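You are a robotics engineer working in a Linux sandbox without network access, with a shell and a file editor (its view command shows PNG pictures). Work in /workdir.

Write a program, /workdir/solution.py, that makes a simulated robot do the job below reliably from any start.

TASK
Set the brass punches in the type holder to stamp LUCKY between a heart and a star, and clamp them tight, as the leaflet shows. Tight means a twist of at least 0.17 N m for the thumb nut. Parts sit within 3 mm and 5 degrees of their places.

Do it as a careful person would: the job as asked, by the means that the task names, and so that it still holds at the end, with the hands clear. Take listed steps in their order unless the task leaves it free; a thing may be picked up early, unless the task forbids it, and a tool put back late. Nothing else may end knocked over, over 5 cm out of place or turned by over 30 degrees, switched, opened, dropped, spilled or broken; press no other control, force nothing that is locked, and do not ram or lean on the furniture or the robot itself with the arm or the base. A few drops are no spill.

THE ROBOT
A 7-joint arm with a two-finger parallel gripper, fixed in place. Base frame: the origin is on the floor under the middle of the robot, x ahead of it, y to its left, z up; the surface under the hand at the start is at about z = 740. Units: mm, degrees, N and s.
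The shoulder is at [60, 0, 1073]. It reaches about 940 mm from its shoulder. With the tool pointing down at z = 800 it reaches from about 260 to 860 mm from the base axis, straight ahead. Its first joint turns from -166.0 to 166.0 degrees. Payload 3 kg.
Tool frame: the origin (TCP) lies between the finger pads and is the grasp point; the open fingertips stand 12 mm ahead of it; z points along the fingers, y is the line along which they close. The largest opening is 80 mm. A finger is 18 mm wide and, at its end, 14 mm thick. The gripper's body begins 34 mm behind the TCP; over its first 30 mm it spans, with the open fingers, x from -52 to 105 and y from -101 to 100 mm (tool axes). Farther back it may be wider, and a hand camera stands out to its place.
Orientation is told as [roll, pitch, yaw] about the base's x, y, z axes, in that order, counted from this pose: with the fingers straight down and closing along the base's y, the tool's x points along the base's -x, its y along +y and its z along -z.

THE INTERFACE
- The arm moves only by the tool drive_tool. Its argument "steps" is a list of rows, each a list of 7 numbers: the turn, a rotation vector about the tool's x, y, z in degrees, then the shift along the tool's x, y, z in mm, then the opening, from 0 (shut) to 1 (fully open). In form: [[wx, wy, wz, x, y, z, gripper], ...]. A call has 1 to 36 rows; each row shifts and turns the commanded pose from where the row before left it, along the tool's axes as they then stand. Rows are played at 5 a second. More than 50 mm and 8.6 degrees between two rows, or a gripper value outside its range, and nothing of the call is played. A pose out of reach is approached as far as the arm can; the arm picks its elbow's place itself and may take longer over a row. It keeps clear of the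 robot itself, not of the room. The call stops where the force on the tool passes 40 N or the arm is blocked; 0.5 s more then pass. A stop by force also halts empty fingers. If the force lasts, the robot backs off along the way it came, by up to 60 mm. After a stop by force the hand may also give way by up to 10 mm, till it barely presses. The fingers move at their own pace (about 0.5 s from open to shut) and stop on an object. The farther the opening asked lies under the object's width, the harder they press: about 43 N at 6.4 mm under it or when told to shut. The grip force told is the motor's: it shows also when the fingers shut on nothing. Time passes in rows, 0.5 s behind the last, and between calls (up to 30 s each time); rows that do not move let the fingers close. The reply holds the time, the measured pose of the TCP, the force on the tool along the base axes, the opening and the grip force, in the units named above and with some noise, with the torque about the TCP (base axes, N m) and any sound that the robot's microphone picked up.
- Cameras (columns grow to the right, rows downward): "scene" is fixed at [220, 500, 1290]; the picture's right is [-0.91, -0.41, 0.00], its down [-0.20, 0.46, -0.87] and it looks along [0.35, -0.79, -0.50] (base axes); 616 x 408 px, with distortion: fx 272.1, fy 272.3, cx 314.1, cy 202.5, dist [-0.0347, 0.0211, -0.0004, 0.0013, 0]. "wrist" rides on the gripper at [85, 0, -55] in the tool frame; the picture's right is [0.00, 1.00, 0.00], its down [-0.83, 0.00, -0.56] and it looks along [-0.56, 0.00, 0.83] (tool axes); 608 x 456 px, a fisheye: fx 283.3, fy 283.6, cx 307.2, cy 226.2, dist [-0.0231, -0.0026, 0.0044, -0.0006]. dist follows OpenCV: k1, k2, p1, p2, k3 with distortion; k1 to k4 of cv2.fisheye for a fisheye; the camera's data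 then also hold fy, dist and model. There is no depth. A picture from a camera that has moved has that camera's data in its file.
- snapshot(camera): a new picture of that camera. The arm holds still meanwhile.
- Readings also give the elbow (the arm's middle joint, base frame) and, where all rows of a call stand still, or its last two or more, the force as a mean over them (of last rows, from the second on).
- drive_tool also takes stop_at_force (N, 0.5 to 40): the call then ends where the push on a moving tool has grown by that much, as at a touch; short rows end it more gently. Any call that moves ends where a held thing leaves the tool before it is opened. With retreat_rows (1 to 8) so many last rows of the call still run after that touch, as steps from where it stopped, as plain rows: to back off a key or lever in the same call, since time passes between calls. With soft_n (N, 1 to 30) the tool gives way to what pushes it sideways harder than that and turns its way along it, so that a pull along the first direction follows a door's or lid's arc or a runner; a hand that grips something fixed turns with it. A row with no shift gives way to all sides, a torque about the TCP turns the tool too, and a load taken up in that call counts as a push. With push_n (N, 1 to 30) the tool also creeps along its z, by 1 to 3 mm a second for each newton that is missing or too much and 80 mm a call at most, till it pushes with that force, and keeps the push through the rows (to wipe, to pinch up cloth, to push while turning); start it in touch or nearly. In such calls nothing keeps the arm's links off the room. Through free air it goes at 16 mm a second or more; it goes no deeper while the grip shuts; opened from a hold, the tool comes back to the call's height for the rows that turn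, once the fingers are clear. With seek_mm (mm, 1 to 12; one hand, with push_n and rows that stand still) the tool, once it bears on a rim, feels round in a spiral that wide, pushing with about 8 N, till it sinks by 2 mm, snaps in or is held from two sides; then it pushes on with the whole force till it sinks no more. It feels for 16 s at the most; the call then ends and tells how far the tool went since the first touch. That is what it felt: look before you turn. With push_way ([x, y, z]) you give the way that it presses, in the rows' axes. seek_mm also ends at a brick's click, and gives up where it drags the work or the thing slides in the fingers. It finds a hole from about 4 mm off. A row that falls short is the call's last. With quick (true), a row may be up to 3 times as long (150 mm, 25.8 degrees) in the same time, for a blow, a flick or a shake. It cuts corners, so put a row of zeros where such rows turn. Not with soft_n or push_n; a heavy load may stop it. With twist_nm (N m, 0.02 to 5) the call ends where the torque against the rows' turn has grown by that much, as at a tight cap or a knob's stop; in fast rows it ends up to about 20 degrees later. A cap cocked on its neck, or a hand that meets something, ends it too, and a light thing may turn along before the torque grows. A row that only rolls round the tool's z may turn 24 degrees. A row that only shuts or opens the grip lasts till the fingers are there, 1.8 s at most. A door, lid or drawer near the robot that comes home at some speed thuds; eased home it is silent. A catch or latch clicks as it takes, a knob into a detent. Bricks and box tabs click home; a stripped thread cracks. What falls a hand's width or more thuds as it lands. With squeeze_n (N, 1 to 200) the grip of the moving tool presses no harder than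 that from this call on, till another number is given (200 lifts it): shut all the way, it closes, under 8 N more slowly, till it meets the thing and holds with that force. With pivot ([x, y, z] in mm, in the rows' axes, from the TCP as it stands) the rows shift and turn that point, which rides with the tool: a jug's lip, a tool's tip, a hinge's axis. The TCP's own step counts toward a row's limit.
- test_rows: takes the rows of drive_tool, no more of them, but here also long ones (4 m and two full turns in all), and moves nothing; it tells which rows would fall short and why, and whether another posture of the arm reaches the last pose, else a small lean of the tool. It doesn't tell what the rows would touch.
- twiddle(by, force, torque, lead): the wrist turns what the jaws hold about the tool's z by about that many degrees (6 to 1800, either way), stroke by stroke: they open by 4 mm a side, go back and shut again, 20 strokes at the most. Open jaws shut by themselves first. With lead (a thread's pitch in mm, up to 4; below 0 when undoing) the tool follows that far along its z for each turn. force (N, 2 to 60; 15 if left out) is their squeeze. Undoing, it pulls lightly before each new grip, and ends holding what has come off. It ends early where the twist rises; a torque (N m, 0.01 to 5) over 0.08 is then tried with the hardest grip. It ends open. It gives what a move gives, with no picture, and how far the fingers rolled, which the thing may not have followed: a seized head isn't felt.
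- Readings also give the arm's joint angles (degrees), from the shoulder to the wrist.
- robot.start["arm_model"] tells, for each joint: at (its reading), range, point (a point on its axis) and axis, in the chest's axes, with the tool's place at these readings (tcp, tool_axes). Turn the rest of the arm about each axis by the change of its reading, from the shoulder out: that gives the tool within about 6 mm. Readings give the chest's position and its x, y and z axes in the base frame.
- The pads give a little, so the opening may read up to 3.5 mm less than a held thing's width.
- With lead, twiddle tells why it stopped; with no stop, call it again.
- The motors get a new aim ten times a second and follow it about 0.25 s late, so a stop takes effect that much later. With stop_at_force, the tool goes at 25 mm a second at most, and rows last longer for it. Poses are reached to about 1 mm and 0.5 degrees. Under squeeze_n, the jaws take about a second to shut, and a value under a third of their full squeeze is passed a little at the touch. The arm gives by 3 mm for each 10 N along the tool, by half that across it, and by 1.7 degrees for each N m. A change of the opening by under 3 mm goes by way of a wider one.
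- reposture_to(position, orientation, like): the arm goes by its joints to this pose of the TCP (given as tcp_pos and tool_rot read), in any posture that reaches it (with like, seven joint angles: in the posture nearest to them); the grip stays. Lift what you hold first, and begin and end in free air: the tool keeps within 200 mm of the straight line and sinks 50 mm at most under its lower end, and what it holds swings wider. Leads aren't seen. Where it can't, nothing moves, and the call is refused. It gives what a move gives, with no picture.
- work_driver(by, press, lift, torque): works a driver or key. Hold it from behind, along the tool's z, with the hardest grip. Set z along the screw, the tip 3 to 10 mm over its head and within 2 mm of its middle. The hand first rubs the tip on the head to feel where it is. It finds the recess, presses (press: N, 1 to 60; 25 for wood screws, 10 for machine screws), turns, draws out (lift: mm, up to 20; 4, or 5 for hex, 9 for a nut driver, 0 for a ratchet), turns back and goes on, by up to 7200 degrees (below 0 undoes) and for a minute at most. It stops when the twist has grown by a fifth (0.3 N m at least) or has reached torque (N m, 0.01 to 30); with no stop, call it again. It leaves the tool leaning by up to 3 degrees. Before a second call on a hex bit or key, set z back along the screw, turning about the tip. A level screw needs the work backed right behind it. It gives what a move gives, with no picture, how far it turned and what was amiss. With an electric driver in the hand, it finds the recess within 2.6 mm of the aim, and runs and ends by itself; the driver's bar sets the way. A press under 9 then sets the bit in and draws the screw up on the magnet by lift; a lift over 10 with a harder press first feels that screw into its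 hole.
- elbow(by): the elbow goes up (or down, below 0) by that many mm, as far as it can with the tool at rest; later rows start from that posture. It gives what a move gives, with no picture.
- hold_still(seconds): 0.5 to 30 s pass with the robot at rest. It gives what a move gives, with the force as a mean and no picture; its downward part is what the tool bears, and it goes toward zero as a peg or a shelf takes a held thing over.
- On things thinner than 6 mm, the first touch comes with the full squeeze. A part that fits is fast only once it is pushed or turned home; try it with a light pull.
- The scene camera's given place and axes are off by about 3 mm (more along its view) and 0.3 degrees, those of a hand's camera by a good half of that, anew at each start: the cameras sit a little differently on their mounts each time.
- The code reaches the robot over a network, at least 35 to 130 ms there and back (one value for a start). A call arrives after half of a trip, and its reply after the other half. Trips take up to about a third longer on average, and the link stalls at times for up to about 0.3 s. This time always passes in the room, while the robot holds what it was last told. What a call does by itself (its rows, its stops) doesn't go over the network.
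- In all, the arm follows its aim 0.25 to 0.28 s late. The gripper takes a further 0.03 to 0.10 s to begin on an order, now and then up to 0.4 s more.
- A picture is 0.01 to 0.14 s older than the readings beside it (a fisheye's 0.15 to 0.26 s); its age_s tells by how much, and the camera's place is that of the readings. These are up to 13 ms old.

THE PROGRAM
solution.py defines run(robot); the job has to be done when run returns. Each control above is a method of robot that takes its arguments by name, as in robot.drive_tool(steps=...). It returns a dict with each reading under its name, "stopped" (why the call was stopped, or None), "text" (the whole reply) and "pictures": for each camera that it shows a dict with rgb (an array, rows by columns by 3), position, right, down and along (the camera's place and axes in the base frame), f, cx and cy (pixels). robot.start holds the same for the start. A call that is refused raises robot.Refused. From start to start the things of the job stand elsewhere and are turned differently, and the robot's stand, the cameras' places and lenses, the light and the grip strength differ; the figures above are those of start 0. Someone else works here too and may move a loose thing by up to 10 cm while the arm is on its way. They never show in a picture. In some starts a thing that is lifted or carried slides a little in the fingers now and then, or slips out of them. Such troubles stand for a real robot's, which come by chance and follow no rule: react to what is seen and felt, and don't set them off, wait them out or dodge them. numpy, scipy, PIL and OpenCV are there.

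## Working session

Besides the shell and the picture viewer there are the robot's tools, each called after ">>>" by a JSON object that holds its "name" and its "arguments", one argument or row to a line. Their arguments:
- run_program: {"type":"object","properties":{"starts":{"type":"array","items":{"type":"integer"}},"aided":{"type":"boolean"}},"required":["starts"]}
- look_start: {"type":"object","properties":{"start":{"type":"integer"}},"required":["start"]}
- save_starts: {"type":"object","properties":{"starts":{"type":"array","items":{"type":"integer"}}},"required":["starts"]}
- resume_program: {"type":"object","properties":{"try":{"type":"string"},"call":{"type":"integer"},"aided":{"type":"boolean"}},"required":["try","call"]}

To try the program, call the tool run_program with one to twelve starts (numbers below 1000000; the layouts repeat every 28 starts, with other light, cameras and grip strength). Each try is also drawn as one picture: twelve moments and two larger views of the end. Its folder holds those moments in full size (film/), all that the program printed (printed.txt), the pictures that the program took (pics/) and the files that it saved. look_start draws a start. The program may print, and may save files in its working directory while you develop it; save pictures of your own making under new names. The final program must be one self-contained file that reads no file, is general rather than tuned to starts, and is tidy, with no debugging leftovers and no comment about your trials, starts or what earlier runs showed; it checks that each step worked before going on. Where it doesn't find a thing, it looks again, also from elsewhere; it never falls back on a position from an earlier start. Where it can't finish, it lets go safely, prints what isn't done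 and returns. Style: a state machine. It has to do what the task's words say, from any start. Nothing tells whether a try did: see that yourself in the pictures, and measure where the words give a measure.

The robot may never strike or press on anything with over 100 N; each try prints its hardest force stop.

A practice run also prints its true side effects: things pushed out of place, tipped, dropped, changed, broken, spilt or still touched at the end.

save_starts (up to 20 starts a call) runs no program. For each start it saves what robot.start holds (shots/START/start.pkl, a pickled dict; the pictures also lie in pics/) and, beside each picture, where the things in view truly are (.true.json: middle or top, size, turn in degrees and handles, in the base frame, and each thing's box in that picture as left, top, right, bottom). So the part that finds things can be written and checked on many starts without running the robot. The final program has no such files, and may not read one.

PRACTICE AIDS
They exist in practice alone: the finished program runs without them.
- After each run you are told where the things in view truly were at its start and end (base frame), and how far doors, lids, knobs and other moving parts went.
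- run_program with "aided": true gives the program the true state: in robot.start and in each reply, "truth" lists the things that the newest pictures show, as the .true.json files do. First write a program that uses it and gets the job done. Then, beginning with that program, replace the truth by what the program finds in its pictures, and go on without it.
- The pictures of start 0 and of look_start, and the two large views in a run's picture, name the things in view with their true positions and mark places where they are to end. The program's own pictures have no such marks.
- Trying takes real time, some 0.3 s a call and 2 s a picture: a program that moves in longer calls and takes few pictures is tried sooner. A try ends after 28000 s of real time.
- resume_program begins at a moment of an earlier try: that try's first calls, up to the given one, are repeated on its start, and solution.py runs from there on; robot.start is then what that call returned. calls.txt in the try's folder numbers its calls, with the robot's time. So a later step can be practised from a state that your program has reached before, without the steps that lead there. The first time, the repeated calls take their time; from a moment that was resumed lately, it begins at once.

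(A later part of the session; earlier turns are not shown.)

View /tmp/ends03x.png

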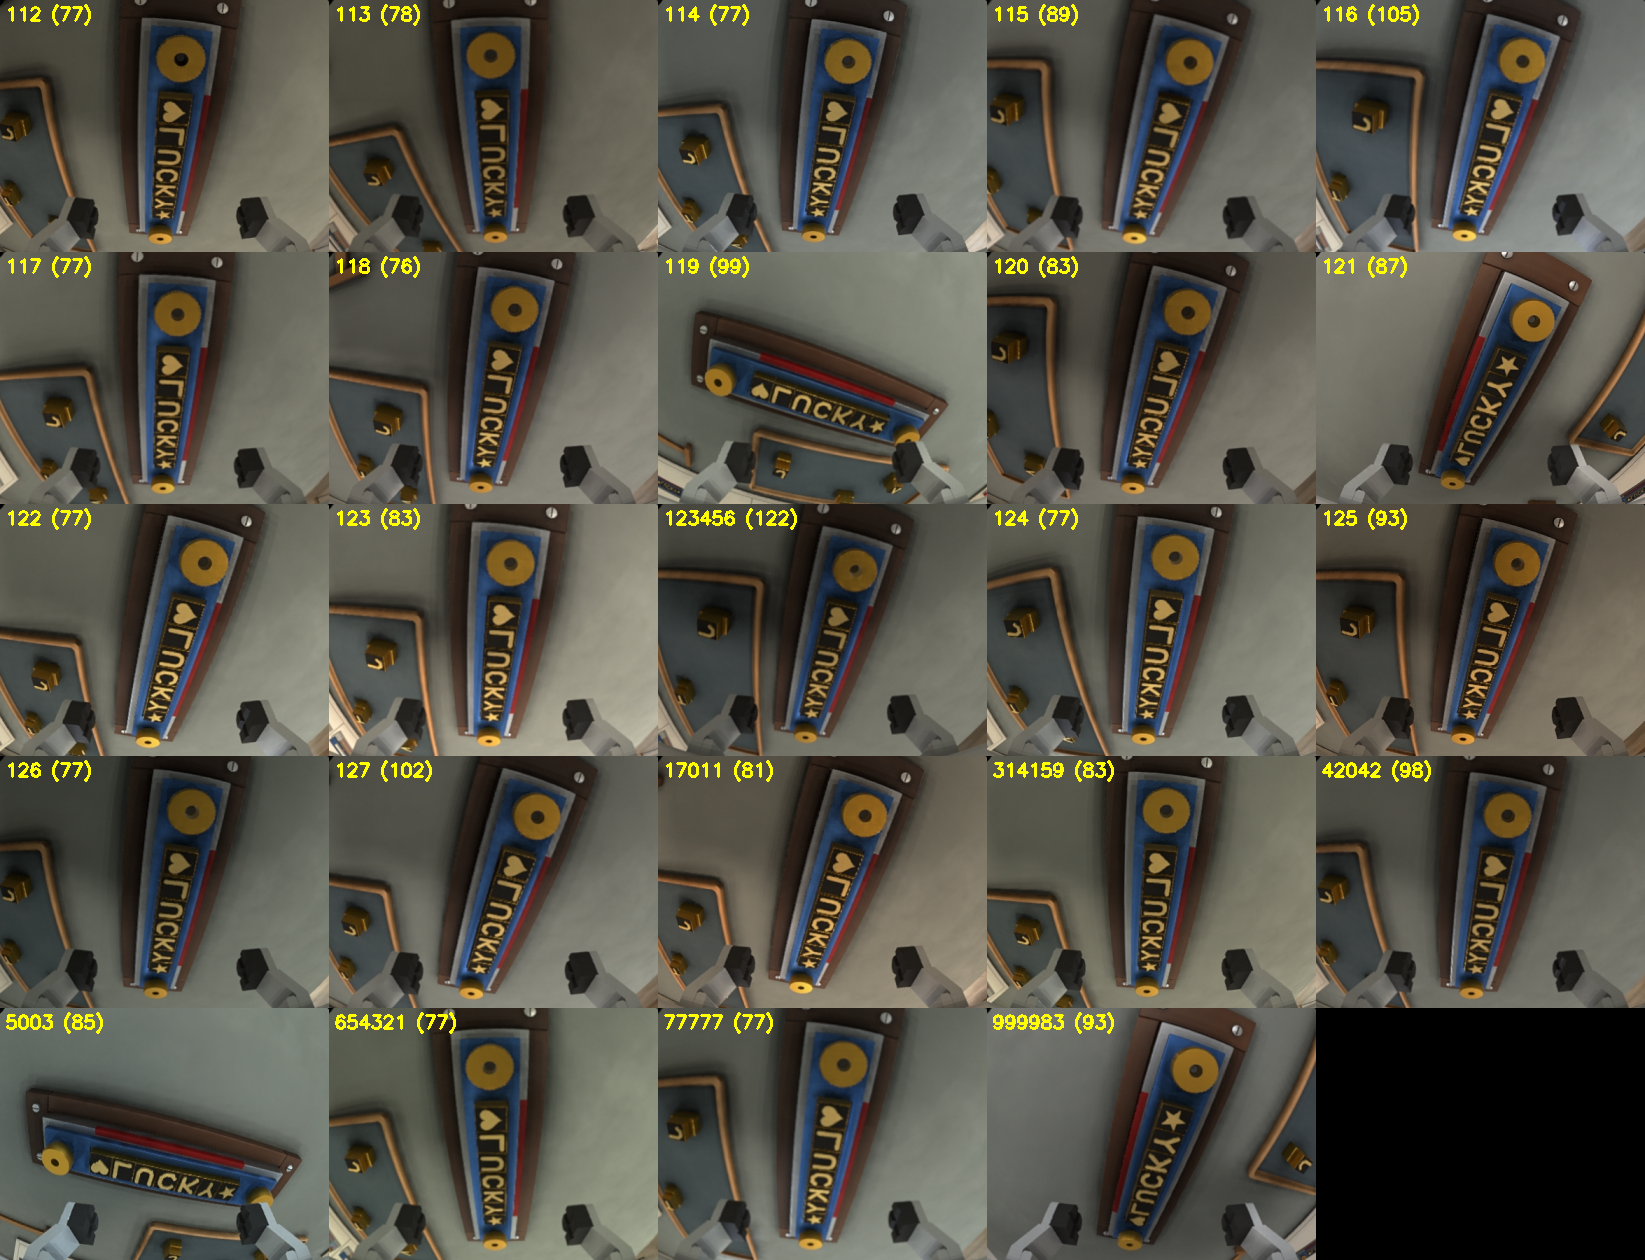

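View /tmp/sheet_033_start123456.png

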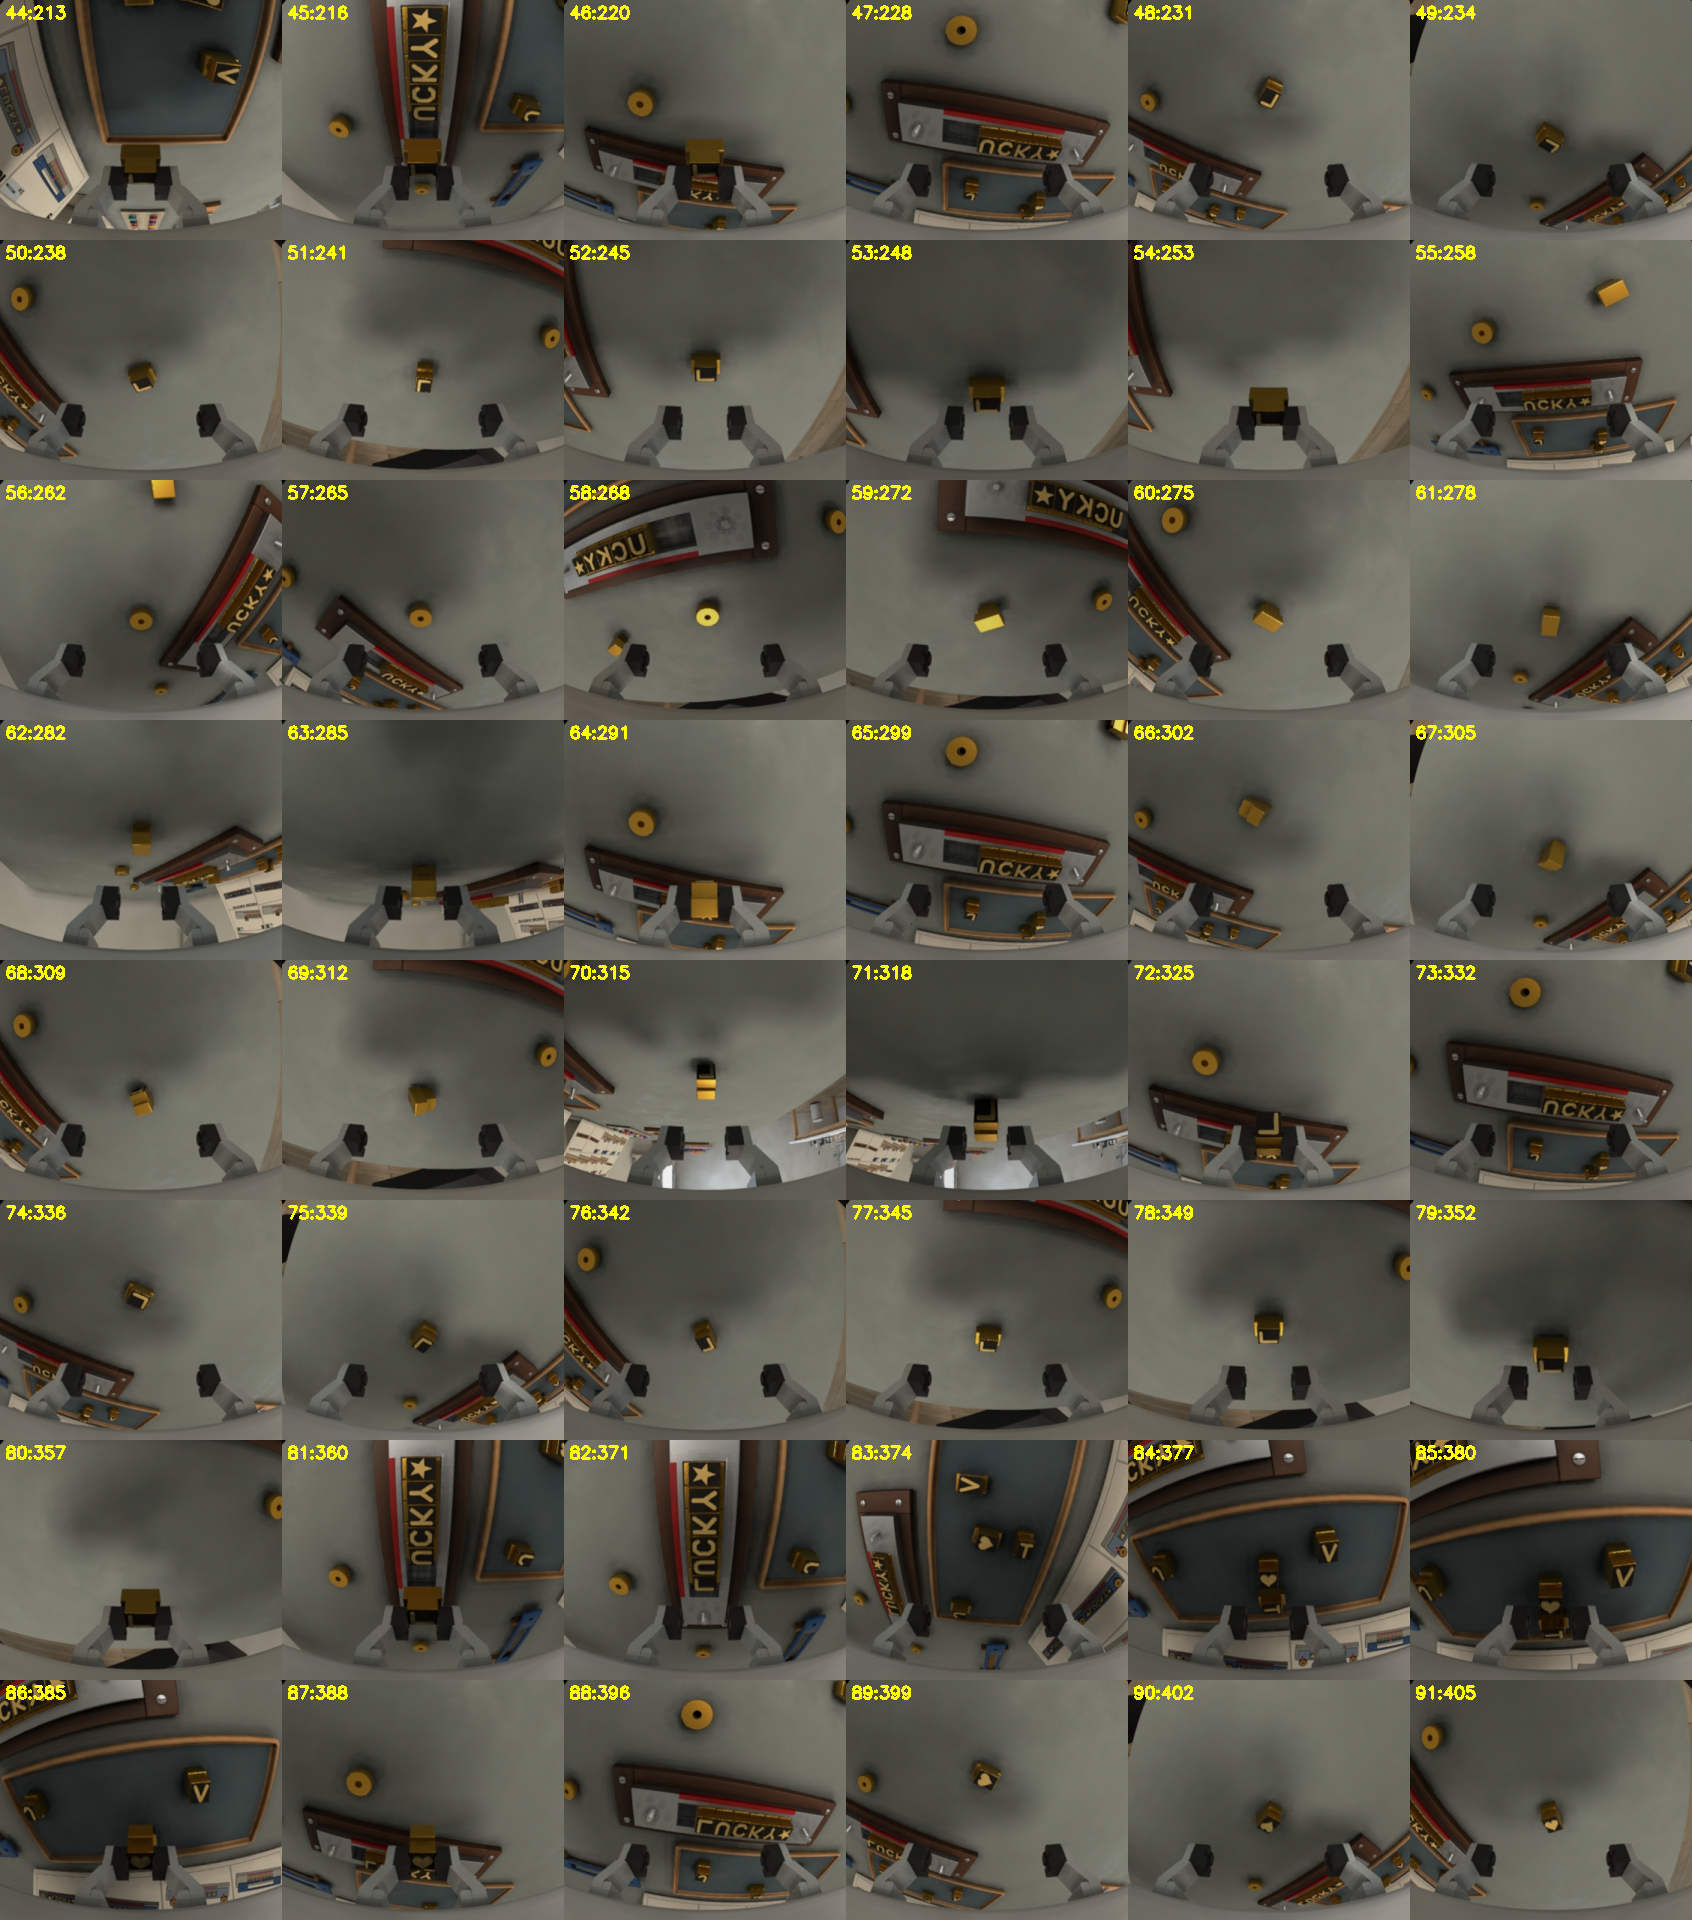

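View /tmp/sheet_033_start127.png

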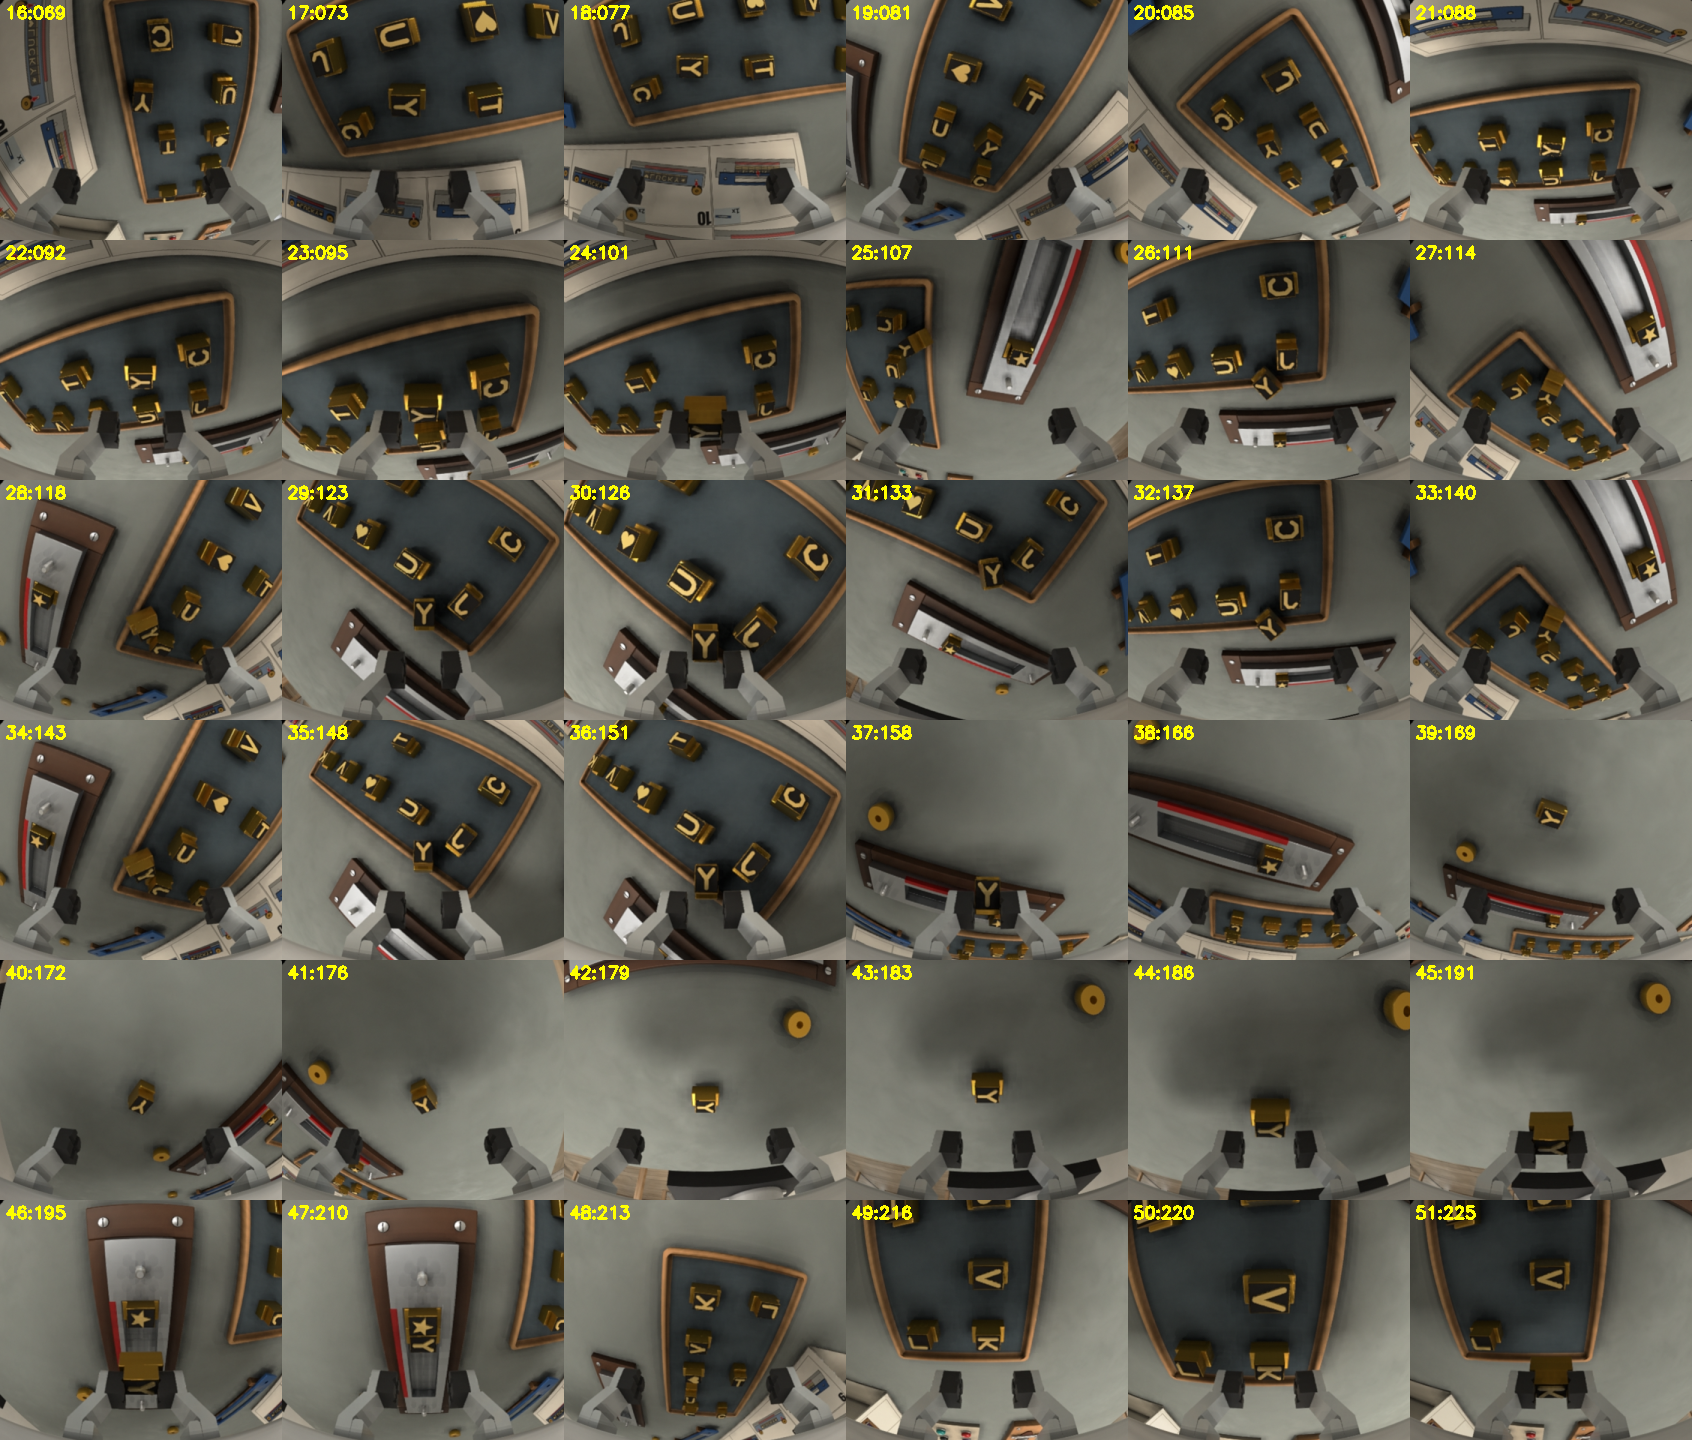

